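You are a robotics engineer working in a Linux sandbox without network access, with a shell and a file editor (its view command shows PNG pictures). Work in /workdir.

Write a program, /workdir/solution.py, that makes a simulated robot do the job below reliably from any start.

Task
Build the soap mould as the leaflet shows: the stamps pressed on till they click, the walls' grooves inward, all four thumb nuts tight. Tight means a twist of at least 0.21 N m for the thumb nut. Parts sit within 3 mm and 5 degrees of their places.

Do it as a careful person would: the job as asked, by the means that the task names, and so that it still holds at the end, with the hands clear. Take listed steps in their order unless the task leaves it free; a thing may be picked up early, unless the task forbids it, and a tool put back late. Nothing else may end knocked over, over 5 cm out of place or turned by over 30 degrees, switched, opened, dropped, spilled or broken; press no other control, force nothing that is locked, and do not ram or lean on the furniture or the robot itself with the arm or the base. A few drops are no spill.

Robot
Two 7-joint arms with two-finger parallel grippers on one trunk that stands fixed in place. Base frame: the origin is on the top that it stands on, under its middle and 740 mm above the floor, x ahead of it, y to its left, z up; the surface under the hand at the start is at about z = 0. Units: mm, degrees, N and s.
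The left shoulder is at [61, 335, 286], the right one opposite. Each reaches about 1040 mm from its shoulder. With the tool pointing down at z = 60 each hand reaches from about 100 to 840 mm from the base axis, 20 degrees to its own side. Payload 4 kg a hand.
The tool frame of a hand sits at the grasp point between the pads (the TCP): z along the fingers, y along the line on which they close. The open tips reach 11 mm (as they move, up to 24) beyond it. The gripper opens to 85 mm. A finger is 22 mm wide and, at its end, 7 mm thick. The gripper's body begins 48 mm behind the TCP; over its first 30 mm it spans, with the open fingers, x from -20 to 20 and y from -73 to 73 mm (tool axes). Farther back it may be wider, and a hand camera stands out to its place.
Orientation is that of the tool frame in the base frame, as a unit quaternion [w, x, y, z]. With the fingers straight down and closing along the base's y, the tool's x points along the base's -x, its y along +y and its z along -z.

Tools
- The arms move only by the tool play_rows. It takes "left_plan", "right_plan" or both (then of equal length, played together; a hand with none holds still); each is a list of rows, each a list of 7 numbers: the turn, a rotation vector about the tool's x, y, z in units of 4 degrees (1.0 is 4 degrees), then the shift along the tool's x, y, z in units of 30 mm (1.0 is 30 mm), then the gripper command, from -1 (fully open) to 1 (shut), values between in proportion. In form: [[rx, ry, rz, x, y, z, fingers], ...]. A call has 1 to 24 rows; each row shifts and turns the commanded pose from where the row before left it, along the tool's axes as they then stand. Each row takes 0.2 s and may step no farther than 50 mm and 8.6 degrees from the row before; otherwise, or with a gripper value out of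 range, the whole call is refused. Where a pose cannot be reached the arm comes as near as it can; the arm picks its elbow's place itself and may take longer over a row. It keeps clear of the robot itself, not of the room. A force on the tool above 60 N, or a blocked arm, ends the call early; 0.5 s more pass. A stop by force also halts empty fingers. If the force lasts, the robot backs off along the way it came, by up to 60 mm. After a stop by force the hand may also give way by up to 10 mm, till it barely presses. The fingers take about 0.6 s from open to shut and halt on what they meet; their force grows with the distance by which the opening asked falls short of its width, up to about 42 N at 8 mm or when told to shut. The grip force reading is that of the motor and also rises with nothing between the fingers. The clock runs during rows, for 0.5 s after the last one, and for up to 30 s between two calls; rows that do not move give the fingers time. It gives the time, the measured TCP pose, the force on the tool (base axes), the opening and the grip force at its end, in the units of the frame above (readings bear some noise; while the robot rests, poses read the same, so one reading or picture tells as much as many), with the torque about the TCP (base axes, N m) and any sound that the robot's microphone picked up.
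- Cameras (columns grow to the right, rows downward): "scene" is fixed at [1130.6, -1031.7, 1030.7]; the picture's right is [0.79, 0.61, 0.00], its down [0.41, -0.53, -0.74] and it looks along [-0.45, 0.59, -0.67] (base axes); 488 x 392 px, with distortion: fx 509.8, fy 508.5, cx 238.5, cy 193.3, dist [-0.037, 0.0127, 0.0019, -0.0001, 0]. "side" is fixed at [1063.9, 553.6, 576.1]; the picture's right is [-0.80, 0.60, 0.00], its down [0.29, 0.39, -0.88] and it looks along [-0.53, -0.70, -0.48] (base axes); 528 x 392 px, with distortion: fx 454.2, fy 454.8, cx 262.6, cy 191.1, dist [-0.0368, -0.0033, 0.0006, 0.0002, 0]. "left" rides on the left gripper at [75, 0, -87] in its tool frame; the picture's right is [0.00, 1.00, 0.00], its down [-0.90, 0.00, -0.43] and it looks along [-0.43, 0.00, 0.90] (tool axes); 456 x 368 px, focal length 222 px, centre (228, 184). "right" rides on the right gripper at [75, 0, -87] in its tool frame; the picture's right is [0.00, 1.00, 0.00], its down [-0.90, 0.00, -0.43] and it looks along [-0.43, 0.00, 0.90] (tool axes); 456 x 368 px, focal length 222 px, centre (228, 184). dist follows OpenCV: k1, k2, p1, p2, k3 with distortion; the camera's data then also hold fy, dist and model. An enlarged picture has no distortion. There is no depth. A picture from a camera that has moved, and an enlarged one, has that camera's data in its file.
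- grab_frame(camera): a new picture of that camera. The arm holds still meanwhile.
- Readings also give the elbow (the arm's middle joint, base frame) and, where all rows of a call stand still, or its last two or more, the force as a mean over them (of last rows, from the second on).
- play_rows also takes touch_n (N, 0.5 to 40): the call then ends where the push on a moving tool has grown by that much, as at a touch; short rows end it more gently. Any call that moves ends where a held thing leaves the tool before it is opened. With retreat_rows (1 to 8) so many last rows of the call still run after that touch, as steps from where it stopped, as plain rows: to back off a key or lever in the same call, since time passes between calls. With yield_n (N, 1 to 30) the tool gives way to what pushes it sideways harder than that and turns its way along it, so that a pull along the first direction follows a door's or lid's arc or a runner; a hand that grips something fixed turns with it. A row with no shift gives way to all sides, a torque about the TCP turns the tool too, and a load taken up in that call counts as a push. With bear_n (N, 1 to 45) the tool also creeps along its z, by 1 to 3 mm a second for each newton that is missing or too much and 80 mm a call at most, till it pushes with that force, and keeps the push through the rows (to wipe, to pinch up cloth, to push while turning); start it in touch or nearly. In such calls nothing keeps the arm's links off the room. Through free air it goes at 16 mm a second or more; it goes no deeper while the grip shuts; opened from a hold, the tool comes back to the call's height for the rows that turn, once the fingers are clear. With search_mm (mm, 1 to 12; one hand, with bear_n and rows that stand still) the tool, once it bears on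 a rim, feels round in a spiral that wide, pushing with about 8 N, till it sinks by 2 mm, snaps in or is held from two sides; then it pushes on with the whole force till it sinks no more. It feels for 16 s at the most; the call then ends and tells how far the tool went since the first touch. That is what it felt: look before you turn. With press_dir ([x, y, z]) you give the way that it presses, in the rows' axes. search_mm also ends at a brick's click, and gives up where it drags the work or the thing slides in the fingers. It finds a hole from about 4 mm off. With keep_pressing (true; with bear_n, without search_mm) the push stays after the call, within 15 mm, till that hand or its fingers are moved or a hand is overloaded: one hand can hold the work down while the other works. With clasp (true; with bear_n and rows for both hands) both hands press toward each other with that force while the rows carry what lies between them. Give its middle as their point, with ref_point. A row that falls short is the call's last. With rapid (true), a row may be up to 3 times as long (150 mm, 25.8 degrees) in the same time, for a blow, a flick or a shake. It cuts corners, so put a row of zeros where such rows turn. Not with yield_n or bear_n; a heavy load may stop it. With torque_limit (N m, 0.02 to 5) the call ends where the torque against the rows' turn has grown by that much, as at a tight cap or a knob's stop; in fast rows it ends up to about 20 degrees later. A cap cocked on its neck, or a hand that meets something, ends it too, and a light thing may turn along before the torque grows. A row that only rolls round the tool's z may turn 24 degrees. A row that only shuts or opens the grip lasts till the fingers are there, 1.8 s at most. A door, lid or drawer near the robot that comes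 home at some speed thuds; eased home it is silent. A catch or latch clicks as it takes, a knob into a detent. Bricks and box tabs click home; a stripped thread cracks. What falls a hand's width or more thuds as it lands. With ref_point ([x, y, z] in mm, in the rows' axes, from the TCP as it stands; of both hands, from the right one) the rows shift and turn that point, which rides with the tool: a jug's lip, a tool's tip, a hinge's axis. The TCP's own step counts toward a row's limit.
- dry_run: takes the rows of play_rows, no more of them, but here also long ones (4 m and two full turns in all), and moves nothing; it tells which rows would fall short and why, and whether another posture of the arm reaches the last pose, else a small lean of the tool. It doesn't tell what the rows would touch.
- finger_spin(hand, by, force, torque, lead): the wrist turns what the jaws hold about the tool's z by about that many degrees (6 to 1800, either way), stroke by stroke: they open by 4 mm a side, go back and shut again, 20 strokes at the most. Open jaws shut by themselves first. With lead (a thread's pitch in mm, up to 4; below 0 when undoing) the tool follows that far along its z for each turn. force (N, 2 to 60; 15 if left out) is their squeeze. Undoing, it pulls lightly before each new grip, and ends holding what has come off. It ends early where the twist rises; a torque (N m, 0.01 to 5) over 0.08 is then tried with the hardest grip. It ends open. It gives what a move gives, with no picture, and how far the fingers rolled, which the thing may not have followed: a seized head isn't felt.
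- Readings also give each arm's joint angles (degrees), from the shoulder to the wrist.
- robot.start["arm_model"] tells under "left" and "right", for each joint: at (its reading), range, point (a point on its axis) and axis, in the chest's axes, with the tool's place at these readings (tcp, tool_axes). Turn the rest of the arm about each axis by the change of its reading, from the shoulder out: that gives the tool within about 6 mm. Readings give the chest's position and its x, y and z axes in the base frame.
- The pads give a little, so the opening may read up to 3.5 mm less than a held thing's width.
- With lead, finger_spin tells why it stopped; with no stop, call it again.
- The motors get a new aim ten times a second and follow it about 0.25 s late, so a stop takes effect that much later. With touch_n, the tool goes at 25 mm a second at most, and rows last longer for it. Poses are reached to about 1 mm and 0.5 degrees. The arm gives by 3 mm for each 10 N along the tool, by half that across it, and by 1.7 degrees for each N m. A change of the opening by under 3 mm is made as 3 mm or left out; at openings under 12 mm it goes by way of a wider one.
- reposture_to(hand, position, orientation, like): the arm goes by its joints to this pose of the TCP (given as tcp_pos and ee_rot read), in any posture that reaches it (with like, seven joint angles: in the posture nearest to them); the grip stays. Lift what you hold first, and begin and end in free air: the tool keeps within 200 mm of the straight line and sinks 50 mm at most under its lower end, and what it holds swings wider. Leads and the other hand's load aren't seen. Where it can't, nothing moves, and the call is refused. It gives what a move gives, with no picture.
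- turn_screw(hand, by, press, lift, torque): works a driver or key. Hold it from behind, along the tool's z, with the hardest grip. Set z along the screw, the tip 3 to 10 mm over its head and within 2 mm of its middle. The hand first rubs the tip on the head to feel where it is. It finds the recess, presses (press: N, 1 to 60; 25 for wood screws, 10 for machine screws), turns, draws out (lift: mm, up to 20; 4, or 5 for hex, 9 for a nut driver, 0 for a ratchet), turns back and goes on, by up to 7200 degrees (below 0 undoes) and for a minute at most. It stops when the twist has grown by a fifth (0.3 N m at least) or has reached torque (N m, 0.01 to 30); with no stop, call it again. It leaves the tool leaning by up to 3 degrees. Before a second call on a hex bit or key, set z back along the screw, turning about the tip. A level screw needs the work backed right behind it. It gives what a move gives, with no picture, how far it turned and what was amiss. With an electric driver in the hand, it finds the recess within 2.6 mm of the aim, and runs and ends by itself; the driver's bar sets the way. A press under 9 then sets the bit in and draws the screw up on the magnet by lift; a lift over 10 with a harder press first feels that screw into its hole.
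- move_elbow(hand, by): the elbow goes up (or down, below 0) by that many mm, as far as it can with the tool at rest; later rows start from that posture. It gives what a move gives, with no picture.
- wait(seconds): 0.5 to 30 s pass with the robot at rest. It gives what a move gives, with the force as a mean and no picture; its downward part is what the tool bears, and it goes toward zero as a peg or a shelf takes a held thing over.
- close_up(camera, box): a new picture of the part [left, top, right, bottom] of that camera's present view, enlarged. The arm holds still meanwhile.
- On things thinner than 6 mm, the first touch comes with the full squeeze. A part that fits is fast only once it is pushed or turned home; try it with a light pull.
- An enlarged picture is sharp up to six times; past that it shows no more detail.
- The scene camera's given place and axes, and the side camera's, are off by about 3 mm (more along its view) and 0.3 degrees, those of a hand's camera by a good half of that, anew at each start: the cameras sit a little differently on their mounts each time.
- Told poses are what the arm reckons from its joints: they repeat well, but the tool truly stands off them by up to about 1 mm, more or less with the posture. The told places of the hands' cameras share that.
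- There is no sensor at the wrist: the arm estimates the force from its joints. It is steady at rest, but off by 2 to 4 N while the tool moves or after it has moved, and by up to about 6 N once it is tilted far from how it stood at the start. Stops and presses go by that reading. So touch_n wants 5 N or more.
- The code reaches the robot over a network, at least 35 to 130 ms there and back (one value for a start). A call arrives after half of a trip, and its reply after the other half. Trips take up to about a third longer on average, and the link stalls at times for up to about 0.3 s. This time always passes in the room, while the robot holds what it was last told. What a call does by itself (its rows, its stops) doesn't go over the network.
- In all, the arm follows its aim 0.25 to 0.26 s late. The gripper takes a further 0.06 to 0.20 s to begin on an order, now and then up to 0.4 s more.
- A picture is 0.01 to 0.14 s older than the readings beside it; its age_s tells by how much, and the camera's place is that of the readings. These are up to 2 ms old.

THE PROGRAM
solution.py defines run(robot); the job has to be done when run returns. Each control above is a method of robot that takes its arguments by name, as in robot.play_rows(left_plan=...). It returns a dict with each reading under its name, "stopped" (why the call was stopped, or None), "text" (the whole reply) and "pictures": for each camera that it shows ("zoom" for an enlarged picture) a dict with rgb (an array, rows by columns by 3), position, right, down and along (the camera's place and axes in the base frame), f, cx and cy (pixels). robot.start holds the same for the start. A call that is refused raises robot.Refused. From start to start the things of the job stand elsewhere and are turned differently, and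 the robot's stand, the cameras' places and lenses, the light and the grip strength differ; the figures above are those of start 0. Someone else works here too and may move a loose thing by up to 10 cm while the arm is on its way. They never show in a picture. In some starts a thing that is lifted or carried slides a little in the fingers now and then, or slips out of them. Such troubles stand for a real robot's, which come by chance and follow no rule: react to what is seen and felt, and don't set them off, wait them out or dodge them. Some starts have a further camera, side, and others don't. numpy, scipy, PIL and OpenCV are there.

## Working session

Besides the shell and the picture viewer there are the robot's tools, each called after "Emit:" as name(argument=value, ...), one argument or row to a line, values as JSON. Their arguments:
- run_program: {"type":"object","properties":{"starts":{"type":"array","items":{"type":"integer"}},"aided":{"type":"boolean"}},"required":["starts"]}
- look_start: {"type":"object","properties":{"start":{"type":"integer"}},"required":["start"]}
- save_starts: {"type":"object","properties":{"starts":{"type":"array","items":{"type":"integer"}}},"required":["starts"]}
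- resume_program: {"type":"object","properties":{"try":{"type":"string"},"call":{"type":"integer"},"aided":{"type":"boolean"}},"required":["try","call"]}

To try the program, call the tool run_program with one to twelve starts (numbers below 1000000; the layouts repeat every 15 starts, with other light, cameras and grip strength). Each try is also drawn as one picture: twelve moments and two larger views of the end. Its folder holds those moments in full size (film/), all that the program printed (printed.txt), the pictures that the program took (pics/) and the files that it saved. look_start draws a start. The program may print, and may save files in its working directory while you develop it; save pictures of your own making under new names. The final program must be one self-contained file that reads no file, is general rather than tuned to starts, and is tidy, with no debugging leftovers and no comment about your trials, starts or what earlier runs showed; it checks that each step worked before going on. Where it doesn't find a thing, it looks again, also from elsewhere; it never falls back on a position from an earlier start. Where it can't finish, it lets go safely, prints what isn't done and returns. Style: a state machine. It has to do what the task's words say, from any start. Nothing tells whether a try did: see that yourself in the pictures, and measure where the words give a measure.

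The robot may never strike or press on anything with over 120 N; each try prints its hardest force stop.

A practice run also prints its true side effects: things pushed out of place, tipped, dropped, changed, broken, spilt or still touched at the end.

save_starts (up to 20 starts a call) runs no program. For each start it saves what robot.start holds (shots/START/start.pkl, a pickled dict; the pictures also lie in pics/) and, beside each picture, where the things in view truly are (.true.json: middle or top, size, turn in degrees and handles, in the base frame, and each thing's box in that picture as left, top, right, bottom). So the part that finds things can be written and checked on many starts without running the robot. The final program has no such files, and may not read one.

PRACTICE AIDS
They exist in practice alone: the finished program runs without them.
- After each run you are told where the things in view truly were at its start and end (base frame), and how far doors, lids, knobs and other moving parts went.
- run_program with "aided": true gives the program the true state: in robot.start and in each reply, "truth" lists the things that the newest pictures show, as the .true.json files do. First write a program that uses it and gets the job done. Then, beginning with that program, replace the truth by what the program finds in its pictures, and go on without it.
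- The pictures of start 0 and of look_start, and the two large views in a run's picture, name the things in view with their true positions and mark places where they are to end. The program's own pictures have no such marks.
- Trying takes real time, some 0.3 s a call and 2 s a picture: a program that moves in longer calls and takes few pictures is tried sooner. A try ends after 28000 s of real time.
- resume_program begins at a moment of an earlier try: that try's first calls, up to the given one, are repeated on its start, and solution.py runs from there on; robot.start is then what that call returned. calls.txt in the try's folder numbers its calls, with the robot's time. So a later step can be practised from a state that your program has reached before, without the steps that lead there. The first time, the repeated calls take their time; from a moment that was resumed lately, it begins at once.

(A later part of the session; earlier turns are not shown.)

```bash
cd /workdir; cat src/90_job.py
```

```text
# ---------------------------------------------------------------- the job

FIRST_LOOKS = [(420, -90), (420, 90), (520, -250), (520, 250), (330, 0)]
STATIONS = [(x, y) for row, y in enumerate(range(-480, 481, 160)) for x in ((-20, 170), (170, -20))[row % 2]]
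SURVEY_BOX, SURVEY_RAY = (76, 0, 380, 245), unit([(-0.17, 0, 1)])
FINGER_BOXES = ((88, 207, 184, 285), (272, 207, 368, 285))
ENTRY_SWAYS, ENTRY_DEPTH = (0.0, 0.9, 1.4, 1.9), 6.0
NUT_TORQUE, NUT_PITCH = 0.3, 1.0
MOST_SETBACKS = 8


def directions_round(axis, count, slope=0.55):
    """Directions evenly spread round the upright, the first toward the axis."""
    return [unit(Z + slope * turn(Z * (heading(axis) + 360 * index / count)) @ X) for index in range(count)]


def seat_error(part, kit):
    """How far a part is from its seat, in mm and in degrees."""
    place = inverse(kit @ part.seat) @ part.place
    turned = swing(Z, place[:3, 2]) if part.kind.is_round else turn_of(place[:3, :3])
    return np.linalg.norm(place[:3, 3]), np.linalg.norm(turned)


class Job:
    """The state machine: each state is a method that gives the next state."""

    def __init__(self, robot):
        self.link = Link(robot)
        self.workers = left, right = [Worker(self.link, name) for name in ("left", "right")]
        self.scene = left.scene = right.scene = Scene([left.arm, right.arm])
        left.other, right.other = right, left
        self.worker, self.part = right, None
        self.setbacks = self.surveys = self.reviews = 0
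        self.random = np.random.default_rng(0)

    def run(self):
        state = self.find_mould
        while state:
            try:
                state = state()
            except Setback as setback:
                print(f"Setback: {setback}.")
                self.setbacks += 1
                state = self.recover if self.setbacks <= MOST_SETBACKS else self.finish

    def jitter(self, count):
        """Noise for the planners' costs, so that a step that failed is tried in another way."""
        return self.random.uniform(0, 6 * min(self.setbacks, 4), count)

    def use(self, worker):
        worker.other.park()
        self.worker = worker
        return worker

    def best_placed(self, point):
        """The worker that has a point most easily in reach."""
        tools = np.array([pose(point + Z * 100, tool_rotation(yaw)) for yaw in range(0, 360, 45)])
        return max(self.workers, key=lambda worker: min(worker.arm.ease(tools).max(), 20) + 2 * (worker is self.worker))

    def find_mould(self):
        """Looks over the table for the mould's base, then calibrates both cameras on it."""
        for worker in self.workers:
            worker.open_to(FULL_OPENING)
            worker.move(glide(worker.tool, shifted(worker.tool, Z * max(400 - worker.tool[2, 3], 0))))
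        worker, pictures = self.use(self.worker), []
        for x, y in FIRST_LOOKS:
            worker.travel(pose((x, y, 400), tool_rotation(worker.arm.side * -20)))
            pictures.append(worker.picture([0, 0, *worker.lens.size]))
            kit = find_base(pictures[-2:]) if len(pictures) > 1 else None
            if kit is not None:
                break
        else:
            raise Setback("the mould's base is not in sight")
        self.scene.mat = self.scene.kit = max((kit, kit @ spun(Z * 180)),
                                              key=lambda mat: edge_support(MAT, mat, pictures, slack=4)[0])
        kits = [self.calibrate(self.use(hand)) for hand in (worker, worker.other)]
        self.scene.mat = self.scene.kit = mean_pose(kits)
        return self.survey

    def calibrate(self, worker):
        pictures = []
        for yaw in (0, -90, -180):
            rotation = tool_rotation(heading(self.scene.kit[:3, 0]) + worker.arm.side * (yaw - 30))
            aim = worker.lens.mount[:3, 3] + 330 * SURVEY_RAY[0]
            worker.travel(pose(apply(self.scene.kit, Z * BASE_TOP) - rotation @ aim, rotation))
            pictures.append(worker.picture(SURVEY_BOX))
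        kit = calibrate(worker.lens, self.scene.kit, pictures, [worker.picture(box) for box in FINGER_BOXES])
        if edge_support(BASE, kit, pictures)[0] < 0.45:
            self.scene.kit = None
            raise Setback(f"the {worker.name} camera does not show the base clearly")
        measure_grey(worker.lens, kit, pictures)
        return kit

    def survey(self):
        """Takes pictures all over the table, each time from other places, and finds the loose parts in them."""
        scene, pictures = self.scene, []
        shift = self.random.uniform(-45, 45, 2) * (self.surveys > 0)
        self.surveys += 1
        spots = apply(scene.mat, [[[*(station + shift), MAT_TOP]] for station in STATIONS])
        costs = {worker: [worker.vantage(spot, Z, 380, 0.1, SURVEY_RAY)[0] + 10 * (spot[0, 1] * worker.arm.side < 0)
                          for spot in spots] for worker in self.workers}
        for worker in (self.worker, self.worker.other):
            self.use(worker).open_to(FULL_OPENING)
            for spot in spots[np.less(costs[worker], costs[worker.other])][::int(worker.arm.side)]:
                with contextlib.suppress(NoWay):
                    worker.travel(worker.vantage(spot, Z, 380, 0.1, SURVEY_RAY)[1])
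                    pictures.append(worker.picture(SURVEY_BOX))
        self.find_kit_again(pictures)
        before, scene.parts = scene.parts, scene.seated()
        wanted = {kind: len(scene.free_seats(kind)) for step in STEPS for kind in step}
        for find in (find_slabs, functools.partial(find_rounds, empty=scene.empty)):
            for kind, place in find(wanted, pictures, scene.mat, scene.things()):
                same = [part for part in before if part.inspected and part.kind.colour == kind.colour
                        and np.linalg.norm(part.place[:3, 3] - place[:3, 3]) < 3]
                part = Part(same[0].kind if same else kind, place, inspected=bool(same))
                for seat in scene.free_seats(NUTS) if kind.colour == NUTS.colour else ():
                    if np.linalg.norm(apply(inverse(scene.kit @ seat), place[:3, 3]) * (1, 1, 0.3)) < 4:
                        part = Part(NUTS, pose(place[:3, 3]), seat)
                scene.parts.append(part)
        return self.choose

    def find_kit_again(self, pictures):
        scene = self.scene
        inside = [(part.kind.shape, part.place) for part in scene.seated()]
        kit = fit_edges(BASE, scene.kit, pictures, inside, 3, (3, 3, 0.3, 0.05, 0.05, 1))
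        if edge_support(BASE, kit, pictures, inside, 0.8)[0] < 0.45:
            kit = find_base(views_of(scene.kit[:3, 3], pictures))
            if kit is None:
                raise Setback("the mould's base is not in sight")
            kit = max((kit, kit @ spun(Z * 180)), key=lambda option: option[:3, 0] @ scene.kit[:3, 0])
        scene.move_kit(kit)

    def choose(self):
        """Takes the next part of the first step of the leaflet that is not done."""
        for step in STEPS:
            parts = [part for part in self.scene.parts if part.kind in step and not part.home
                     and (part.seat is not None or self.scene.free_seats(part.kind))]
            if parts:
                parts.sort(key=lambda part: (part.seat is None, self.best_placed(part.place[:3, 3]) is not self.worker,
                                             self.random.random() * self.setbacks))
                self.part = parts[0]
                return self.inspect if self.part.seat is None else self.fasten
            lacking = [kind.name for kind in step if self.scene.free_seats(kind)]
            if lacking:
                raise Setback(f"no {lacking[0]} is in sight")
        return self.review

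    def inspect(self):
        """Looks closely at the part from several sides to learn just how it lies."""
        part, others = self.part, self.scene.things(self.part)
        worker = self.use(self.best_placed(part.place[:3, 3]))
        worker.open_to(FULL_OPENING)
        if part.kind.is_round:
            outline = part.place[:3, 3] + corners(Shape([(-np.full(3, 20), np.full(3, 20))]), np.eye(4))
            pictures = [worker.look_at(outline, way, 200) for way in directions_round(part.place[:3, 2], 3)]
            score, part.kind, place = fit_round(look_alikes(part.kind), part.place[:3, 3], pictures, others, [part.place])
        else:
            pictures = []
            for way in directions_round(np.cross(Z, part.place[:3, 0]), 2):
                pictures.append(worker.look_at(corners(part.kind.shape, part.place), way, 240))
                if part.kind in SLABS[:2]:
                    pictures.append(worker.picture_of(corners(Shape([((-35, -11, -23), (35, 11, 23))]), part.place)))
            score, place = fit_slab(part.kind, part.place, pictures, others, len(HALF_TURNS))
        if score < 0.5:
            self.scene.empty.append(part.place[:3, 3])
            raise Setback(f"the {part.kind.name} is not where it was")
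        part.place, part.inspected = right_way_up(part.kind, place, pictures, others), True
        return self.pick if any(part.kind in step for step in self.open_steps()[:1]) else self.choose

    def open_steps(self):
        return [step for step in STEPS if sum(part.home and part.kind in step for part in self.scene.parts)
                < sum(len(kind.seats) for kind in step)]

    def pick(self):
        """Grips the part, after a last look at it between the open fingers, and lifts it."""
        part = self.part
        plan = plan_pick(part, [self.worker, self.worker.other], self.jitter)
        if plan is None:
            self.scene.felt = []
            raise Setback(f"the {part.kind.name} leaves no room for the fingers")
        worker, part.place, grasp, opening = plan
        self.use(worker).open_to(opening)
        worker.travel(backed(part.place @ grasp.tool, APPROACH))
        part.place = self.aim_at(part.place, self.scene.things(part))
        self.take(part.place, grasp)
        worker.withdraw(Z)
        return self.carry

    def aim_at(self, place, others, doubt=0.7):
        """The part's pose as the working hand sees it now, where that agrees with the pose known."""
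        part, shape = self.part, self.part.kind.shape
        picture = self.worker.picture_of(corners(shape, place))
        turns = np.array([2, 2, 0.01] if part.kind.is_round else [1, 0.3, 0.5])
        seen = fit_edges(shape, place, [picture], others, 3, np.r_[1, 1, 1, turns] * doubt)
        if edge_support(shape, seen, [picture], others)[0] < 0.45:
            raise Setback(f"the {part.kind.name} is not where it was")
        return seen

    def take(self, place, grasp):
        worker, part, goal = self.worker, self.part, place @ grasp.tool
        if not worker.reach_in(goal):
            self.scene.felt.append((Shape(list(finger_boxes(worker.opening))[:2]), backed(worker.tool, -36)))
            raise Setback(f"the fingers met something on their way to the {part.kind.name}")
        worker.settle(goal, tolerance=0.7)
        worker.close_on(part, grasp.taken_at(inverse(place) @ worker.tool))

    def look_at_hold(self, doubt=(1, 0, 0, 0, 0, 0)):
        """Measures how the part sits in the fingers, and tells whether it has stayed as it was.

        The hand's own camera sees a slab edge on: that shows a slip, but not how it went.
        """
        worker, kind = self.worker, self.part.kind
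        worker.check_grip()
        picture = worker.picture_of(corners(kind.shape, worker.held_place))
        expected = picture.tool @ inverse(worker.hold.grasp.tool)
        if not kind.is_round:
            expected = fit_between_pads(kind, expected, picture, doubt)
        support, place = fit_held(kind, expected, picture)
        if kind.is_round and support < 0.4:
            raise Setback(f"the {kind.name} is not clearly seen in the fingers")
        stayed = support > 0.4 and edge_shift(kind.shape, expected, place, picture) < 2.6
        if stayed or kind.is_round:
            worker.hold.grasp = Grasp(inverse(place if kind.is_round else expected) @ picture.tool, worker.hold.grasp.width)
        return stayed

    def look_from_side(self):
        """Shows a slab that has slipped to the other hand's camera, to learn how it sits now."""
        worker = self.worker
        worker.feel_to(shifted(worker.tool, Z * 40), 25)
        worker.travel(pose(self.scene.kit[:3, 3] + (60, 60 * worker.arm.side, 200), tool_rotation(180)))
        outline = apply(worker.tool, list(itertools.product((-150, 150), (0,), (-25, 85))))
        picture = worker.other.look_at(outline, 0.7 * Z - worker.arm.side * Y, 260)
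        worker.other.park()
        worker.check_grip()
        support, place = fit_from_side(self.part.kind, worker.held_place, worker.tool, worker.opening, picture)
        if support < 0.45:
            raise Setback(f"the {self.part.kind.name} is not clearly seen in the fingers")
        worker.hold.grasp = worker.hold.grasp.taken_at(inverse(place) @ worker.tool)
        self.look_at_hold((1, 0.7, 0.7, 0.15, 0.15, 0.15))

    def carry(self):
        """Decides whether this hand can put the part in, or the other one has to take it."""
        if not self.look_at_hold() and not self.part.kind.is_round:
            self.look_from_side()
        self.worker.hold.plans += 1
        if self.worker.hold.plans > 8:
            raise Setback(f"the {self.part.kind.name} keeps slipping")
        _, seat, _, _ = plan_seating(self.worker, self.part, self.worker.hold.grasp)
        return self.hand_over if seat is None else self.insert

    def hand_over(self):
        """Holds the part out for the other hand, which takes it from its upper side."""
        giver, receiver, part = self.worker, self.worker.other, self.part
        _, grasp, twin = best_second_grasp(part.kind, giver.hold.grasp,
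                                           functools.cache(lambda grasp: plan_seating(receiver, part, grasp)[0]))
        meeting = grasp and plan_meeting(giver, Grasp(twin @ grasp.tool, grasp.width), self.jitter)
        if meeting is None:
            raise Setback(f"the {part.kind.name} cannot be handed over")
        giver.travel(meeting @ giver.hold.grasp.tool)
        if not self.look_at_hold():
            return self.carry
        place, others = giver.held_place @ twin, [(gripper_shape(round(giver.opening)), giver.tool)]
        self.worker = receiver
        receiver.open_to(grasp.width + 12)
        receiver.travel(backed(place @ grasp.tool, 110))
        place = self.aim_at(place, others, 1.5)
        if part.kind.cue:
            seen = right_way_up(part.kind, place, [receiver.picture_of(apply(place, part.kind.cue.points))], others)
            if seen is not place:
                giver.hold.grasp = Grasp(inverse(seen) @ place @ giver.hold.grasp.tool, giver.hold.grasp.width)
                self.use(giver)
                return self.carry
        if not receiver.reach_in(backed(place @ grasp.tool, APPROACH)):
            raise Setback("the hands touched")
        giver.check_grip()
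        self.take(self.aim_at(place, others, 1.5), grasp)
        giver.hold = None
        giver.let_go(giver.opening + RELEASE_ROOMS[0][0], -giver.tool[:3, 2])
        giver.feel_to(backed(giver.tool, 40), 15)
        giver.park()
        return self.carry

    def look_at_mould(self):
        """Measures the base, and the play of the walls and dividers on it, as the working hand sees them now."""
        worker, scene = self.worker, self.scene
        pictures = [worker.picture_of(corners(BASE, scene.kit))]
        held = [(self.part.kind.shape, worker.held_place)]
        others = held + [(part.kind.shape, part.place) for part in scene.seated()]
        kit = fit_edges(BASE, scene.kit, pictures, others, 3, (2, 2, 0.2, 0.02, 0.02, 0.5))
        if edge_support(BASE, kit, pictures, others, 0.6)[0] < 0.4:
            raise Setback("the mould's base is not where it was")
        scene.move_kit(kit)
        for part in scene.seated():
            if part.kind in SLABS[:3]:
                part.place = fit_edges(part.kind.shape, kit @ part.seat, pictures, held + scene.things(part, self.part),
                                       1.5, (0.6, 0.6, 0.05, 0.05, 0.02, 0.3))

    def insert(self):
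        """Brings the part over its seat and lowers it, checking that it goes in."""
        worker, part, scene, kind = self.worker, self.part, self.scene, self.part.kind
        _, seat, tool, opening = plan_seating(worker, part, worker.hold.grasp)
        target = inverse(scene.kit) @ tool @ inverse(worker.hold.grasp.tool)
        worker.travel(backed(shifted(tool, (scene.kit[:3, 3] - tool[:3, 3]) * (0.4, 0.4, 0) + Z * 60), 110))
        if not self.look_at_hold():
            return self.carry
        self.look_at_mould()
        place, entry = scene.fitted(kind, target), kind.entry - kind.halt
        worker.travel(shifted(place, Z * (entry + 18)) @ worker.hold.grasp.tool)
        if not self.look_at_hold():
            return self.carry
        self.link.heard, sway = "", ENTRY_SWAYS[worker.hold.tries]
        worker.hold.tries += 1
        seated = self.enter(shifted(place, Z * entry), min(entry, ENTRY_DEPTH), sway) and self.lower(place)
        if not seated and "snap" not in self.link.heard:
            worker.feel_to(shifted(worker.tool, Z * (entry + 15 - self.heights_over(place).min())), 25)
            if worker.hold.tries == len(ENTRY_SWAYS):
                raise Setback(f"the {kind.name} does not go in")
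            return self.carry
        worker.let_go(opening, unit(Z - worker.tool[:3, 2]) if kind.is_round else Z)
        part.seat, part.place = seat, scene.kit @ shifted(seat, Z * kind.halt)
        return self.fasten

    def heights_over(self, place):
        """How far each corner of the held part is above its own in that place."""
        shape = self.part.kind.shape
        return (corners(shape, self.worker.held_place) - corners(shape, place))[:, 2]

    def enter(self, mouth, depth, sway):
        """Lowers the held part by depth into the mouth, circling by sway, and tells whether all of it went in."""
        worker, span = self.worker, self.part.kind.shape.high[0]
        above = shifted(mouth, Z * 2.5) @ worker.hold.grasp.tool
        if not worker.feel_to(above, 14):
            return False
        worker.settle(above, span)
        way = []
        for share in np.linspace(0, 1, 25 if sway else 5)[1:]:
            angle, radius = 8 * math.pi * share, sway * min(1, 8 * (1 - share))
            step = [radius * math.cos(angle), radius * math.sin(angle), 1 - share * (depth + 1),
                    0, 0, 0.4 * radius * math.sin(0.6 * angle)]
            way.append(nudged(mouth, np.array(step)) @ worker.hold.grasp.tool)
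        worker.move(way, touch_n=14 if sway else 8)
        trusted = self.look_at_hold() or self.part.kind.is_round or sway == ENTRY_SWAYS[-1]
        return trusted and self.heights_over(mouth).max() < -0.5 * depth

    def lower(self, place):
        """Lowers the held part till it rests, and tells whether that is in the place."""
        worker, height = self.worker, math.inf
        for force in (7, 9, 12):
            worker.feel_to(shifted(place, -Z * 2) @ worker.hold.grasp.tool, force)
            before, height = height, self.heights_over(place).mean()
            if height < 1.2 or before - height < 2:
                break
            worker.move([shifted(worker.tool, Z * 2)])
        if not self.part.kind.is_round:
            return height < 6
        self.look_at_hold()
        return self.heights_over(place).max() < 2

    def fasten(self):
        return self.press if self.part.kind in STAMPS else self.tighten if self.part.kind is NUTS else self.confirm

    def over_part(self, grasp):
        """Brings the better placed hand above the seated part, for a grasp from straight above."""
        part = self.part
        for worker in (self.worker, self.worker.other):
            _, _, tool, _ = plan_release(worker, part, grasp, [part.place])
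            if tool is not None:
                self.use(worker).travel(backed(tool, APPROACH))
                return worker, tool
        raise Setback(f"the {part.kind.name} in the mould is out of reach")

    def press(self):
        """Presses the stamp down with the shut finger tips till it clicks."""
        if "snap" not in self.link.heard:
            worker, tool = self.over_part(Grasp(pose(Z * (6 + tip_reach(0)), DOWN), 0))
            worker.open_to(0)
            worker.feel_to(shifted(tool, -Z * 4), 6)
            for force in (30, 45):
                if "snap" not in self.link.heard:
                    worker.play([], rest=20, bear_n=force)
            worker.withdraw(Z, APPROACH)
        if "snap" not in self.link.heard:
            self.part.seat = None
            raise Setback(f"the {self.part.kind.name} did not click")
        return self.done

    def tighten(self):
        """Runs the nut down its rod till the twist is well over what counts as tight."""
        part = self.part
        grasp = Grasp(*rim_grasp(NUT, 0, 6.5))
        self.worker.open_to(grasp.width + 14)
        worker, tool = self.over_part(grasp)
        worker.open_to(grasp.width + 14)
        seat, part.seat = part.seat, None
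        part.place, part.seat = self.aim_at(tool @ inverse(grasp.tool), self.scene.things(part)), seat
        goal = pose(apply(part.place, grasp.tool[:3, 3]), tool[:3, :3])
        if not worker.reach_in(goal):
            raise Setback("the fingers met something on their way to the thumb nut")
        worker.settle(goal)
        for _ in range(5):
            reply = self.link.call("finger_spin", hand=worker.name, by=1800, force=30, torque=NUT_TORQUE, lead=NUT_PITCH)
            tight = "rose to the torque" in reply["text"]
            if tight or "nothing" in reply["text"]:
                break
        part.place = shifted(part.place, Z * (worker.tool[2, 3] - goal[2, 3]))
        worker.let_go(grasp.width + 14, Z)
        if not tight:
            raise Setback("the thumb nut did not come tight")
        return self.confirm

    def confirm(self):
        """Looks whether the part sits in its seat."""
        part, scene, worker = self.part, self.scene, self.worker
        worker.open_to(FULL_OPENING)
        outline = corners(part.kind.shape, part.place)
        pictures = [worker.look_at(outline, way, 240) for way in directions_round(part.place[:3, 1], 2, 0.35)]
        doubt = (2, 2, 2, 2, 2, 0.01 if part.kind.is_round else 2)
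        part.place = fit_edges(part.kind.shape, part.place, pictures, scene.things(part), 2.5, doubt)
        support = edge_support(part.kind.shape, part.place, pictures, scene.things(part))[0]
        distance, angle = seat_error(part, scene.kit)
        if support < 0.4 or distance > 2.7 or angle > 4:
            part.seat = None
            raise Setback(f"the {part.kind.name} does not sit right")
        return self.done

    def done(self):
        part = self.part
        if part.kind in STAMPS:
            part.place = self.scene.kit @ part.seat
        part.home, self.setbacks, self.scene.felt = True, 0, []
        return self.choose

    def review(self):
        """Has each nut tried once more, since tightening one can slacken another."""
        if self.reviews:
            return self.finish
        self.reviews += 1
        for part in self.scene.seated(NUTS):
            part.home = False
        return self.choose

    def free_hands(self):
        """Lays down what a hand holds, and brings both hands into free air."""
        for worker in sorted(self.workers, key=lambda worker: worker.hold is not None):
            if worker.hold and worker.opening < max(worker.hold.grasp.width - 5, 1.5):
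                worker.hold = None
            if not worker.hold:
                worker.let_go(min(worker.opening + 10, FULL_OPENING), -worker.tool[:3, 2])
                worker.park()
                continue
            worker.withdraw(Z)
            tool, opening = plan_setting_down(worker)
            worker.travel(shifted(tool, Z * APPROACH))
            worker.reach_in(shifted(tool, -Z * 2))
            worker.let_go(opening, -worker.tool[:3, 2])

    def recover(self):
        self.free_hands()
        return self.find_mould if self.scene.kit is None else self.survey

    def finish(self):
        """Leaves the hands clear, and tells what is not done."""
        try:
            self.free_hands()
            for worker in self.workers:
                worker.park()
        except Setback as setback:
            print(f"The hands could not be cleared: {setback}.")
        for kind in itertools.chain(*STEPS):
            lacking = len(kind.seats) - sum(part.home for part in self.scene.seated(kind))
            if lacking:
                print(f"Not done: {lacking} of {len(kind.seats)}, {kind.name}.")
        if not self.open_steps():
            print("The mould is built.")


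def run(robot):
    Job(robot).run()
```

```bash
cd /workdir; ls runs/024_start60 | head -20; ls runs/024_start60 | wc -l; ls runs/024_start60/film | head; cat runs/024_start60/printed.txt; grep -n "finger_spin" runs/024_start60/log.txt | cut -c1-400 | head -20; tail -3 runs/024_start60/calls.txt; df -h /workdir | tail -1
```

```text
calls.txt
d002_insp.jpg
d003_insp.jpg
d004_insp.jpg
d005_aim_at.jpg
d006_held.jpg
d007_held.jpg
d008_look_at_mould.jpg
d009_held.jpg
d010_held.jpg
d011_held.jpg
d012_insp.jpg
d013_insp.jpg
d014_insp.jpg
d015_aim_at.jpg
d016_held.jpg
d017_held.jpg
d018_look_at_mould.jpg
d019_held.jpg
d020_held.jpg
374
00_0s.png
01_53s.png
02_107s.png
03_190s.png
04_300s.png
05_464s.png
06_711s.png
07_924s.png
08_1140s.png
09_1412s.png
The mould is built.
home 19 setbacks 0 real 6800
325:      649 finger_spin fingers rolled: 910.0|strokes: 6 
326:      650 finger_spin fingers rolled: 720.0|strokes: 5 
327:      651 finger_spin fingers rolled: 502.0|strokes: 5|stopped: the twist at the wrist rose to the torque asked for 
354:      709 finger_spin fingers rolled: 930.0|strokes: 6 
355:      710 finger_spin fingers rolled: 720.0|strokes: 5 
356:      711 finger_spin fingers rolled: 502.0|strokes: 5|stopped: the twist at the wrist rose to the torque asked for 
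376:      753 finger_spin fingers rolled: 960.0|strokes: 6 
377:      754 finger_spin fingers rolled: 720.0|strokes: 5 
378:      755 finger_spin fingers rolled: 476.0|strokes: 5|stopped: the twist at the wrist rose to the torque asked for 
405:      817 finger_spin fingers rolled: 890.0|strokes: 6 
406:      818 finger_spin fingers rolled: 890.0|strokes: 6 
407:      819 finger_spin fingers rolled: 386.0|strokes: 5|stopped: the twist at the wrist rose to the torque asked for 
413:      834 finger_spin fingers rolled: 2.0|strokes: 2|stopped: the twist at the wrist rose to the torque asked for 
418:      849 finger_spin fingers rolled: 0.0|strokes: 2|stopped: the twist at the wrist rose to the torque asked for 
423:      863 finger_spin fingers rolled: 1.0|strokes: 2|stopped: the twist at the wrist rose to the torque asked for 
428:      879 finger_spin fingers rolled: 1.0|strokes: 2|stopped: the twist at the wrist rose to the torque asked for 
890 2317.1 s play_rows
891 2318.9 s play_rows
892 2322.2 s play_rows
/dev/vda        252G  9.3G   72G  12% /
```

```bash
cd /workdir; cat dev/dbg.py; for s in 66 69; do echo == $s; cat runs/024_start$s/printed.txt; done
```

```text
import pickle, time, os, io, json
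np.set_printoptions(precision=2, suppress=True, linewidth=200)
CFG=json.load(open('/workdir/dev/cfg.json'))
import re
_m=re.search(r'start(\d+)',os.getcwd())
if _m: CFG.update(CFG.get('modes',{}).get(_m.group(1),{}))
KINDS={k.name:k for st in STEPS for k in st}
class Pk(pickle.Pickler):
    def persistent_id(s,o):
        if isinstance(o,Kind): return ('k',o.name)
        if isinstance(o,np.ndarray) and o.shape==(4,4):
            for k in KINDS.values():
                for i,t in enumerate(k.seats):
                    if t is o: return ('s',k.name,i)
        for c in (Part,Hold,Grasp,Lens):
            if o is c: return ('c',c.__name__)
class Un(pickle.Unpickler):
    def persistent_load(s,p): return KINDS[p[1]] if p[0]=='k' else KINDS[p[1]].seats[p[2]] if p[0]=='s' else globals()[p[1]]
G=dict(calls=0,n=0,state='',t0=time.time(),job=None,cpu=time.process_time())
LOG=open('log.txt','w',buffering=1)
def log(*a): print(*a,file=LOG)
def show(pic,items,tag,others=()):
    im=pic.rgb.copy()
    for sh,T in items:
        pts,_=seen_edges(sh,T,pic,others); uv=pic.project(apply(T,pts))[0]
        for u,v in np.round(uv).astype(int): im[max(v,0):v+1,max(u,0):u+1]=(255,0,255)
    G['n']+=1; cv2.imwrite(f"d{G['n']:03d}_{tag}.jpg",im[...,::-1],[1,92]); return G['n']
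def dump(tag,**k):
    def conv(o):
        if isinstance(o,Picture): return ('pic',{a:b for a,b in o.data.items()},o.lens.mount,o.lens.fix,o.lens.grey,o.reading,o.opening)
        if isinstance(o,Shape): return ('shape',[n for n,v in globals().items() if v is o][:1] or o.boxes)
        if isinstance(o,Kind): return ('kind',o.name)
        if isinstance(o,(list,tuple)): return [conv(x) for x in o]
        return o
    pickle.dump({a:conv(b) for a,b in k.items()},open(f"p{G['n']:03d}_{tag}.pkl",'wb'))
_call=Link.call
def call(s,control,**k):
    G['calls']+=1; r=_call(s,control,**k)
    odd=[l for l in r['text'].split('\n') if l and not l.startswith(('left_','right_','chest','time_s')) and 'joints allow' not in l]
    if control!='close_up' and (odd or r['stopped']) and (control!='play_rows' or 'touch_n' not in k or any('heard' in l or 'left the' in l for l in odd) or CFG.get('verbose')):
        log('     ',G['calls'],control,'|'.join(odd)[:260].replace('hand out of reach, approached as far as the arm can',''),[s.readings[n+'_joint angles'] for n in('left','right') if n+' hand out of reach' in r['text']] or '')
    if 'truth' in r and r['truth']: G['truth']=r['truth']
    return r
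Link.call=call
def kitpose(T):
    P=inverse(G['job'].scene.kit)@T; return f"{P[:3,3].round(1)} tilt {angle_between(P[:3,2],Z):.0f} yaw {heading(P[:3,0]):.1f}"
def hook(owner,name,after):
    f=owner[name] if isinstance(owner,dict) else getattr(owner,name)
    def g(*a,**k):
        r=f(*a,**k); after(r,*a,**k); return r
    g.__name__=name
    if isinstance(owner,dict): owner[name]=g
    else: setattr(owner,name,g)
def caller(n=3):
    import sys; return sys._getframe(n).f_code.co_name
def on_support(r,shape,place,pictures,others=(),slack=0.4):
    c=caller()
    if c in('aim_at','look_at_mould','confirm','review'):
        n=[show(p,[(shape,place)],c,others) for p in pictures]; log(f'    {c} d{n} support {r[0]:.2f}/{r[1]}',kitpose(place))
        if CFG.get('dump'): dump(c,shape=shape,place=place,pictures=pictures,others=others)
hook(globals(),'edge_support',on_support)
def on_round(r,kinds,middle,pictures,others,guesses=()):
    if caller()=='inspect':
        n=[show(p,[(r[1].shape,r[2])],'insp',others) for p in pictures]; log(f'    inspect d{n} {r[1].name} {r[0]:.2f}',kitpose(r[2])); dump('insp',kinds=kinds,middle=middle,pictures=pictures,others=others,result=r,guesses=guesses)
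hook(globals(),'fit_round',on_round)
def on_slab(r,kind,guess,pictures,others,*a):
    if caller()=='inspect':
        n=[show(p,[(kind.shape,r[1])],'insp',others) for p in pictures]; log(f'    inspect d{n} {kind.name} {r[0]:.2f}',kitpose(r[1])); dump('insp',kind=kind,guess=guess,pictures=pictures,others=others,result=r)
hook(globals(),'fit_slab',on_slab)
def on_find(r,wanted,pictures,mat,known,empty=None):
    log('    found',len(r),'of',sum(v for k,v in wanted.items() if k.is_round==(r[0][0].is_round if r else True)),'; '.join(f"{k.name[:7]} {apply(inverse(mat),T[:3,3]).round()} {angle_between(T[:3,2],Z):.0f}" for k,T in r))
    if empty is None: G['n']+=1; dump('survey',pictures=pictures,mat=mat,known=known,wanted=[(k,v) for k,v in wanted.items()])
for n in('find_slabs','find_rounds'): hook(globals(),n,on_find)
hook(globals(),'find_base',lambda r,ps: (dump('base',pictures=ps,result=r),log('    base',r is not None and r[:3,3].round())))
def gtxt(g): return f"grasp {g.tool[:3,3].round(1)} from {angle_between(g.tool[:3,2],-Z):.0f} w{g.width:.0f} c{g.cost:.0f}"
hook(globals(),'plan_pick',lambda r,*a: log('    pick',r and (r[0].name,gtxt(r[2]),'open',r[3],'lean',round(float(lean_of(r[1]@r[2].tool))))))
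hook(globals(),'plan_meeting',lambda r,giver,grasp,j: log('    meet',gtxt(grasp),r is not None and (kitpose(r),lean_of([r@giver.hold.grasp.tool,r@grasp.tool]))))
def on_held(r,kind,expected,p):
    m=step_between(inverse(r[1])@p.tool,inverse(expected)@p.tool)[[0,2,4]]; n=show(p,[(kind.shape,r[1])],'held'); e=edge_shift(kind.shape,expected,r[1],p)
    log(f'      held d{n} {r[0]:.2f} {e:.1f}',m.round(1) if e>1 else '','SLIP' if e>2.6 or r[0]<0.4 else '')
    if CFG.get('dump') and (e>1 or r[0]<0.5): dump('held',kind=kind,expected=expected,picture=p,result=r)
hook(globals(),'fit_held',on_held)
def on_side(r,kind,expected,tool,opening,p):
    n=show(p,[(kind.shape,r[1])],'side'); log(f'    SIDE d{n} {r[0]:.2f}',step_between(inverse(r[1])@tool,inverse(expected)@tool).round(1)); dump('side',kind=kind,expected=expected,tool=tool,opening=opening,picture=p)
hook(globals(),'fit_from_side',on_side)
hook(Job,'enter',lambda r,s,m,d,sw: log('    enter',r,sw,s.heights_over(m)[[0,-1]],step_between(m,s.worker.held_place),s.worker.read('ft_force')))
hook(Scene,'fitted',lambda r,s,k,seat: k.is_round or log('    fitted',step_between(s.kit@seat,r)[[0,1,5]],[step_between(s.kit@p.seat,p.place)[[0,1,5]].round(1).tolist() for p in s.seated() if p.kind in SLABS[:3]]))
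hook(Job,'lower',lambda r,s,goal: log('    lower',r,step_between(goal,s.worker.held_place),s.worker.read('ft_force')))
hook(Job,'calibrate',lambda r,s,w: log('    cal',w.name,step_between(np.eye(4),w.lens.fix),step_between(s.scene.kit,r),w.lens.grey))
hook(Worker,'reposture',lambda r,s,g: log('    REPOSTURE',s.name,s.read('joint angles')))
hook(Worker,'reach_in',lambda r,s,g: r or log('    reach_in failed',step_between(g,s.tool),s.read('ft_force')))
def save(job,state):
    b=io.BytesIO(); Pk(b).dump(dict(state=state,parts=job.scene.parts,mat=job.scene.mat,kit=job.scene.kit,part=job.part,worker=job.worker.name,heard=job.link.heard,n=G['n'],calls=G['calls'],readings={k:v for k,v in job.link.readings.items() if k!='pictures'},
        hands=[(w.lens,w.hold,w.command) for w in job.workers],counts=(job.setbacks,job.surveys,job.reviews),shoulders=[w.arm.shoulder for w in job.workers]))
    G.setdefault('states',{})[G['calls'],state]=b.getvalue(); pickle.dump(G['states'],open('states.pkl','wb'))
def run(robot):
    state='find_mould'
    if not _m and CFG.get('modes') and 'left_tcp_pos' in robot.start:
        def dist(k):
            d=pickle.load(open(f'/workdir/shots/{int(k)%15}/start.pkl','rb')); return sum(np.linalg.norm(np.subtract(d[a],robot.start[a])) for a in('left_tcp_pos','right_tcp_pos'))
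        k=min(CFG['modes'],key=dist)
        if dist(k)<15: CFG.update(CFG['modes'][k])
    log(os.getcwd(),{k:v for k,v in CFG.items() if k!='modes'})
    if CFG.get('resume'):
        S=pickle.load(open(f"/workdir/runs/{CFG['resume'][0]}/states.pkl",'rb')); key=[k for k in S if k[0]==CFG['resume'][1]][-1]
        d=Un(io.BytesIO(S[key])).load(); st=dict(d['readings']); st.update(robot.start)
        st['pictures']={n:dict(right=X,down=Y,along=Z,position=0*X,f=222,cx=228,cy=184,rgb=np.zeros((368,456,3))) for n in('left','right')}
        class R:
            start=st
            def __getattr__(s,n): return getattr(robot,n)
        job=Job(R()); sc=job.scene; sc.parts,sc.mat,sc.kit,job.part,job.link.heard=d['parts'],d['mat'],d['kit'],d['part'],d['heard']
        job.setbacks,job.surveys,job.reviews=d['counts']; G['n'],G['calls'],state=d['n'],d['calls'],d['state']
        for w,h in zip(job.workers,d['hands']):
            w.lens,w.hold,w.command=h
            if w.name==d['worker']: job.worker=w
    else: job=Job(robot)
    if CFG.get('skip_stamps'):
        STEPS.append(STEPS.pop(0)); _ch=Job.choose
        def choose(s): return s.review if len(s.open_steps())==1 else _ch(s)
        Job.choose=choose
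    if CFG.get('only_stamps'):
        _ch=Job.choose
        def choose(s): return s.finish if s.open_steps()[0] is not STAMPS else _ch(s)
        Job.choose=choose
    if CFG.get('only_nuts'):
        STEPS.insert(0,STEPS.pop()); _ch=Job.choose
        def choose(s): return s.finish if s.open_steps()[0] is not STEPS[0] else _ch(s)
        def tighten(s): return s.done
        Job.choose=choose; Job.tighten=tighten
    if CFG.get('no_tighten'):
        def tighten(s): return s.done
        Job.tighten=tighten
    if CFG.get('inspect_all'):
        def choose(s):
            pickle.dump(robot.start.get('truth'),open('truth.pkl','wb'))
            for s.part in sorted(s.scene.parts,key=lambda p:(p.place[1,3])):
                try: s.inspect()
                except Setback as e: log('  SETBACK',e)
        Job.choose=choose
    G['job']=job; state=getattr(job,state); total=0
    while state:
        save(job,state.__name__)
        if state.__name__ not in('choose','done','fasten'): log(f"[{G['calls']} t{job.link.readings['time_s']:.0f} r{time.time()-G['t0']:.0f} c{time.process_time()-G['cpu']:.0f}] {state.__name__} {job.part.kind.name if job.part else ''} {job.worker.name}")
        if CFG.get('stop_at')==[state.__name__,job.part.kind.name if job.part else '']: break
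        try: state=state()
        except Setback as e:
            print('Setback',G['calls'],e); log('  SETBACK',e); job.setbacks+=1; total+=1
            state=job.recover if job.setbacks<=MOST_SETBACKS else job.finish
            if total>CFG.get('max_setbacks',99): break
    print('home',sum(p.home for p in job.scene.parts),'setbacks',total,'real',round(time.time()-G['t0']))
== 66
Setback 237 no honey stamp is in sight
Setback 775 the thumb nut left the fingers
The mould is built.
home 19 setbacks 2 real 6803
== 69
Setback 252 no honey stamp is in sight
Setback 390 the long wall left the fingers
The mould is built.
home 19 setbacks 2 real 7434
```

```bash
cd /workdir; for s in 66 69; do echo == $s; grep -n "found\|SETBACK\|inspect d" runs/024_start$s/log.txt | cut -c1-420 | head -16; done; for s in 60 61 63 65 66 67 68 69 70 71 72 73; do echo -n "$s: "; grep "confirm d" runs/024_start$s/log.txt | tail -4 | sed 's/.*support//' | tr '\n' ';'; echo; done
```

```text
== 66
7:    found 9 of 9 long wa [  18. -296.   37.] 1; short w [   2. -177.   37.] 0; short w [   2. -233.   37.] 0; long wa [  -6. -372.   38.] 0; cross d [  2. 210.  36.] 0; clamp b [  2. 300.  31.] 1; cross d [  2. 249.  36.] 2; long di [  2. 170.  36.] 1; clamp b [  2. 363.  31.] 0
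8:    found 10 of 10 lavende [ 198. -382.   21.] 0; lavende [ 233. -258.    7.] 2; mint st [ 142. -148.   21.] 2; mint st [ 198. -188.   20.] 1; honey s [226. 240.  15.] 141; thumb n [159.  85.  25.] 2; thumb n [141. 324.  25.] 4; thumb n [118. 224.  24.] 4; thumb n [224. -82.  17.] 36; thumb n [191. 405.  15.] 90
10:    inspect d[2, 3, 4] lavender stamp 0.89 [ 198.5 -382.3   20.9] tilt 0 yaw -110.0
27:    inspect d[12, 13, 14] lavender stamp 0.91 [ 232.4 -257.7    6.9] tilt 0 yaw 10.9
44:    inspect d[22, 23, 24] mint stamp 0.89 [ 142.5 -148.1   21. ] tilt 1 yaw -90.2
61:    inspect d[32, 33, 34] mint stamp 0.88 [ 198. -188.   21.] tilt 0 yaw -47.3
78:    inspect d[42, 43, 44] honey stamp 0.78 [225.7 239.6  14.1] tilt 39 yaw 1.1
94:  SETBACK no honey stamp is in sight
97:    found 9 of 9 short w [   3. -233.   37.] 1; short w [   2. -176.   37.] 0; long wa [  -6. -372.   37.] 0; long wa [  18. -296.   37.] 1; cross d [  2. 210.  35.] 0; cross d [  2. 250.  36.] 0; clamp b [  2. 299.  31.] 1; long di [  2. 173.  35.] 10; clamp b [  2. 363.  31.] 179
98:    found 5 of 5 thumb n [159.  85.  24.] 1; thumb n [141. 324.  24.] 3; thumb n [118. 224.  24.] 0; honey s [225. -82.  15.] 137; thumb n [191. 405.  15.] 92
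100:    inspect d[53, 54, 55] honey stamp 0.84 [224.6 -82.4  15. ] tilt 44 yaw 0.0
117:    inspect d[63, 64, 65, 66] long wall 0.87 [  -8.  -371.5   37.4] tilt 0 yaw 174.1
134:    inspect d[75, 76, 77, 78] long wall 0.89 [  16.3 -296.    37.3] tilt 0 yaw -179.9
151:    inspect d[87, 88, 89, 90] short wall 0.91 [   1.2 -232.8   37. ] tilt 1 yaw -179.9
177:    inspect d[105, 106, 107, 108] short wall 0.93 [   1.6 -176.7   36.8] tilt 0 yaw -179.9
194:    inspect d[117, 118] long divider 0.70 [  0.4 172.5  35.5] tilt 9 yaw -179.9
== 69
7:    found 9 of 9 long wa [  17. -357.   37.] 0; short w [   2. -232.   37.] 0; cross d [  2. 250.  35.] 0; cross d [  2. 210.  35.] 1; clamp b [  2. 300.  30.] 1; clamp b [  2. 364.  30.] 179; long di [  2. 170.  36.] 0; long wa [ -56. -299.   37.] 0; short w [ 107. -423.    6.] 90
8:    found 10 of 10 lavende [ 198. -219.   21.] 3; lavende [ 224. -338.   12.] 127; mint st [ 118. -231.   21.] 3; mint st [184. -89.  21.] 2; thumb n [129. 233.  23.] 3; thumb n [135.  90.  23.] 4; thumb n [193.  67.  23.] 4; honey s [224. 210.  16.] 136; thumb n [231. 161.  12.] 31; thumb n [221. 152.  26.] 88
10:    inspect d[2, 3, 4] lavender stamp 0.89 [ 198.4 -218.8   20.4] tilt 0 yaw -89.2
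27:    inspect d[12, 13, 14] lavender stamp 0.71 [ 225.4 -336.9   14.9] tilt 44 yaw -0.6
44:    inspect d[22, 23, 24] mint stamp 0.87 [183.2 -88.6  20.8] tilt 0 yaw -176.6
61:    inspect d[32, 33, 34] honey stamp 0.81 [224.6 210.7  15.1] tilt 44 yaw 0.1
86:    inspect d[47, 48, 49] mint stamp 0.84 [ 117.2 -230.2   20.8] tilt 0 yaw 37.2
102:  SETBACK no honey stamp is in sight
105:    found 9 of 9 short w [   2. -232.   37.] 0; long wa [  17. -358.   37.] 0; long wa [ -56. -300.   37.] 0; cross d [  2. 209.  35.] 1; cross d [  2. 250.  35.] 0; clamp b [  2. 300.  29.] 179; clamp b [  2. 363.  31.] 2; long di [  2. 170.  35.] 179; short w [ 107. -423.    6.] 89
106:    found 5 of 5 thumb n [129. 233.  23.] 1; thumb n [193.  67.  23.] 3; thumb n [135.  90.  24.] 2; honey s [255.  16.   7.] 3; thumb n [230. 161.  11.] 25
108:    inspect d[58, 59, 60] honey stamp 0.90 [254.3  16.6   6.4] tilt 180 yaw 165.5
132:    inspect d[72, 73, 74, 75] long wall 0.90 [  16.3 -356.4   36.7] tilt 0 yaw 179.9
149:    inspect d[84, 85, 86, 87] long wall 0.90 [ -56.4 -297.8   36.5] tilt 0 yaw -9.5
154:  SETBACK the long wall left the fingers
157:    found 8 of 8 short w [   2. -232.   37.] 0; long wa [ -56. -300.   37.] 1; cross d [  2. 250.  35.] 0; clamp b [  2. 364.  30.] 1; clamp b [  2. 300.  29.] 1; cross d [  3. 211.  36.] 4; long di [  2. 170.  35.] 0; short w [ 107. -423.    6.] 89
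158:    found 4 of 4 thumb n [129. 233.  23.] 1; thumb n [193.  67.  24.] 5; thumb n [135.  90.  23.] 3; thumb n [231. 161.  11.] 27
60:  0.90/230 [-88.6 108.   98.5] tilt 0 yaw 105.0; 0.88/229 [ 89.5 107.8  98.5] tilt 0 yaw 135.0; 0.91/229 [ -88.9 -108.    99.1] tilt 0 yaw 90.0; 0.85/228 [  88.9 -108.    98.6] tilt 1 yaw -90.0;
61:  0.75/225 [ -88.7 -107.4   97.7] tilt 1 yaw 90.0; 0.79/221 [ 90.2 107.9  98.5] tilt 1 yaw 120.0; 0.67/223 [-87.9 108.5  98.6] tilt 0 yaw 105.0; 0.81/228 [  89.4 -107.9   98.4] tilt 1 yaw 90.0;
63:  0.88/229 [ -89.  -108.3   98.1] tilt 0 yaw 105.0; 0.88/230 [ 88.9 108.1  98.5] tilt 0 yaw 135.0; 0.84/229 [-88.9 107.8  98.7] tilt 0 yaw 90.0; 0.87/229 [  88.9 -107.9   98.4] tilt 0 yaw 90.0;
65:  0.88/229 [  89.4 -107.9  100.1] tilt 0 yaw -135.0; 0.88/228 [ -89.1 -107.7   99.9] tilt 1 yaw -90.0; 0.82/226 [-88.5 107.4  98.6] tilt 0 yaw -105.0; 0.90/229 [ 89.2 107.5  98.9] tilt 0 yaw -90.0;
66:  0.90/224 [ 89.9 107.4  98.7] tilt 0 yaw -150.0; 0.92/229 [ -88.4 -108.3   99. ] tilt 0 yaw -135.0; 0.83/225 [-88.4 107.6  98.5] tilt 0 yaw -120.0; 0.87/228 [  89.3 -108.5   99.2] tilt 1 yaw -165.0;
67:  0.92/228 [ 88.5 108.1  99.1] tilt 0 yaw 150.0; 0.89/228 [ -89.2 -108.3   98.6] tilt 0 yaw 105.0; 0.90/229 [-89.3 107.9  98.6] tilt 0 yaw 135.0; 0.89/227 [  89.1 -107.8   99.2] tilt 0 yaw 135.0;
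68:  0.91/222 [-87.6 107.3  98.5] tilt 0 yaw -135.0; 0.88/228 [ 90.2 106.7  99.1] tilt 0 yaw -150.0; 0.90/222 [ -88.  -108.6   98.9] tilt 1 yaw -165.0; 0.90/222 [  90.  -108.9   98.9] tilt 0 yaw -165.0;
69:  0.90/227 [-88.3 108.   98.7] tilt 0 yaw 45.0; 0.84/228 [ -89.2 -108.    99. ] tilt 0 yaw 60.0; 0.89/224 [ 89.7 107.2  98.5] tilt 0 yaw 90.0; 0.88/223 [  88.5 -108.8   98.5] tilt 0 yaw 90.0;
70:  0.88/229 [  88.8 -107.9   99.2] tilt 0 yaw 135.0; 0.87/228 [ 88.4 108.3  98.8] tilt 0 yaw 150.0; 0.89/229 [ -89.1 -108.1   99.1] tilt 1 yaw 90.0; 0.81/228 [-89.3 108.   99.2] tilt 0 yaw 135.0;
71:  0.89/228 [ 88.7 108.   98.7] tilt 0 yaw -135.0; 0.87/228 [-89.4 108.1  98.4] tilt 0 yaw -120.0; 0.82/228 [  88.6 -108.2   98.8] tilt 1 yaw -150.0; 0.89/228 [ -89.4 -108.1   98.4] tilt 0 yaw -105.0;
72:  0.88/227 [-88.4 107.7  98.4] tilt 0 yaw -90.0; 0.89/228 [  89.8 -108.    99.2] tilt 0 yaw -90.0; 0.87/228 [ 89.3 107.8  99. ] tilt 0 yaw -90.0; 0.88/225 [ -88.2 -108.2   98.2] tilt 1 yaw -120.0;
73:  0.90/229 [ 89.  108.   98.7] tilt 0 yaw 150.0; 0.90/229 [  89.1 -107.7   98.8] tilt 0 yaw 105.0; 0.89/228 [ -88.9 -108.    99.1] tilt 0 yaw 90.0; 0.89/228 [-88.8 107.8  99.1] tilt 0 yaw 135.0;
```

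```bash
cd /workdir; ls runs/024_start66 | grep -v "^d[0-9]\|^p[0-9]"; ls runs/024_start66/film
```

```text
calls.txt
film
film.png
log.txt
pics
printed.txt
solution.py
states.pkl
00_0s.png
01_55s.png
02_95s.png
03_196s.png
04_307s.png
05_478s.png
06_680s.png
07_933s.png
08_1155s.png
09_1586s.png
10_1942s.png
11_2365s.png
```

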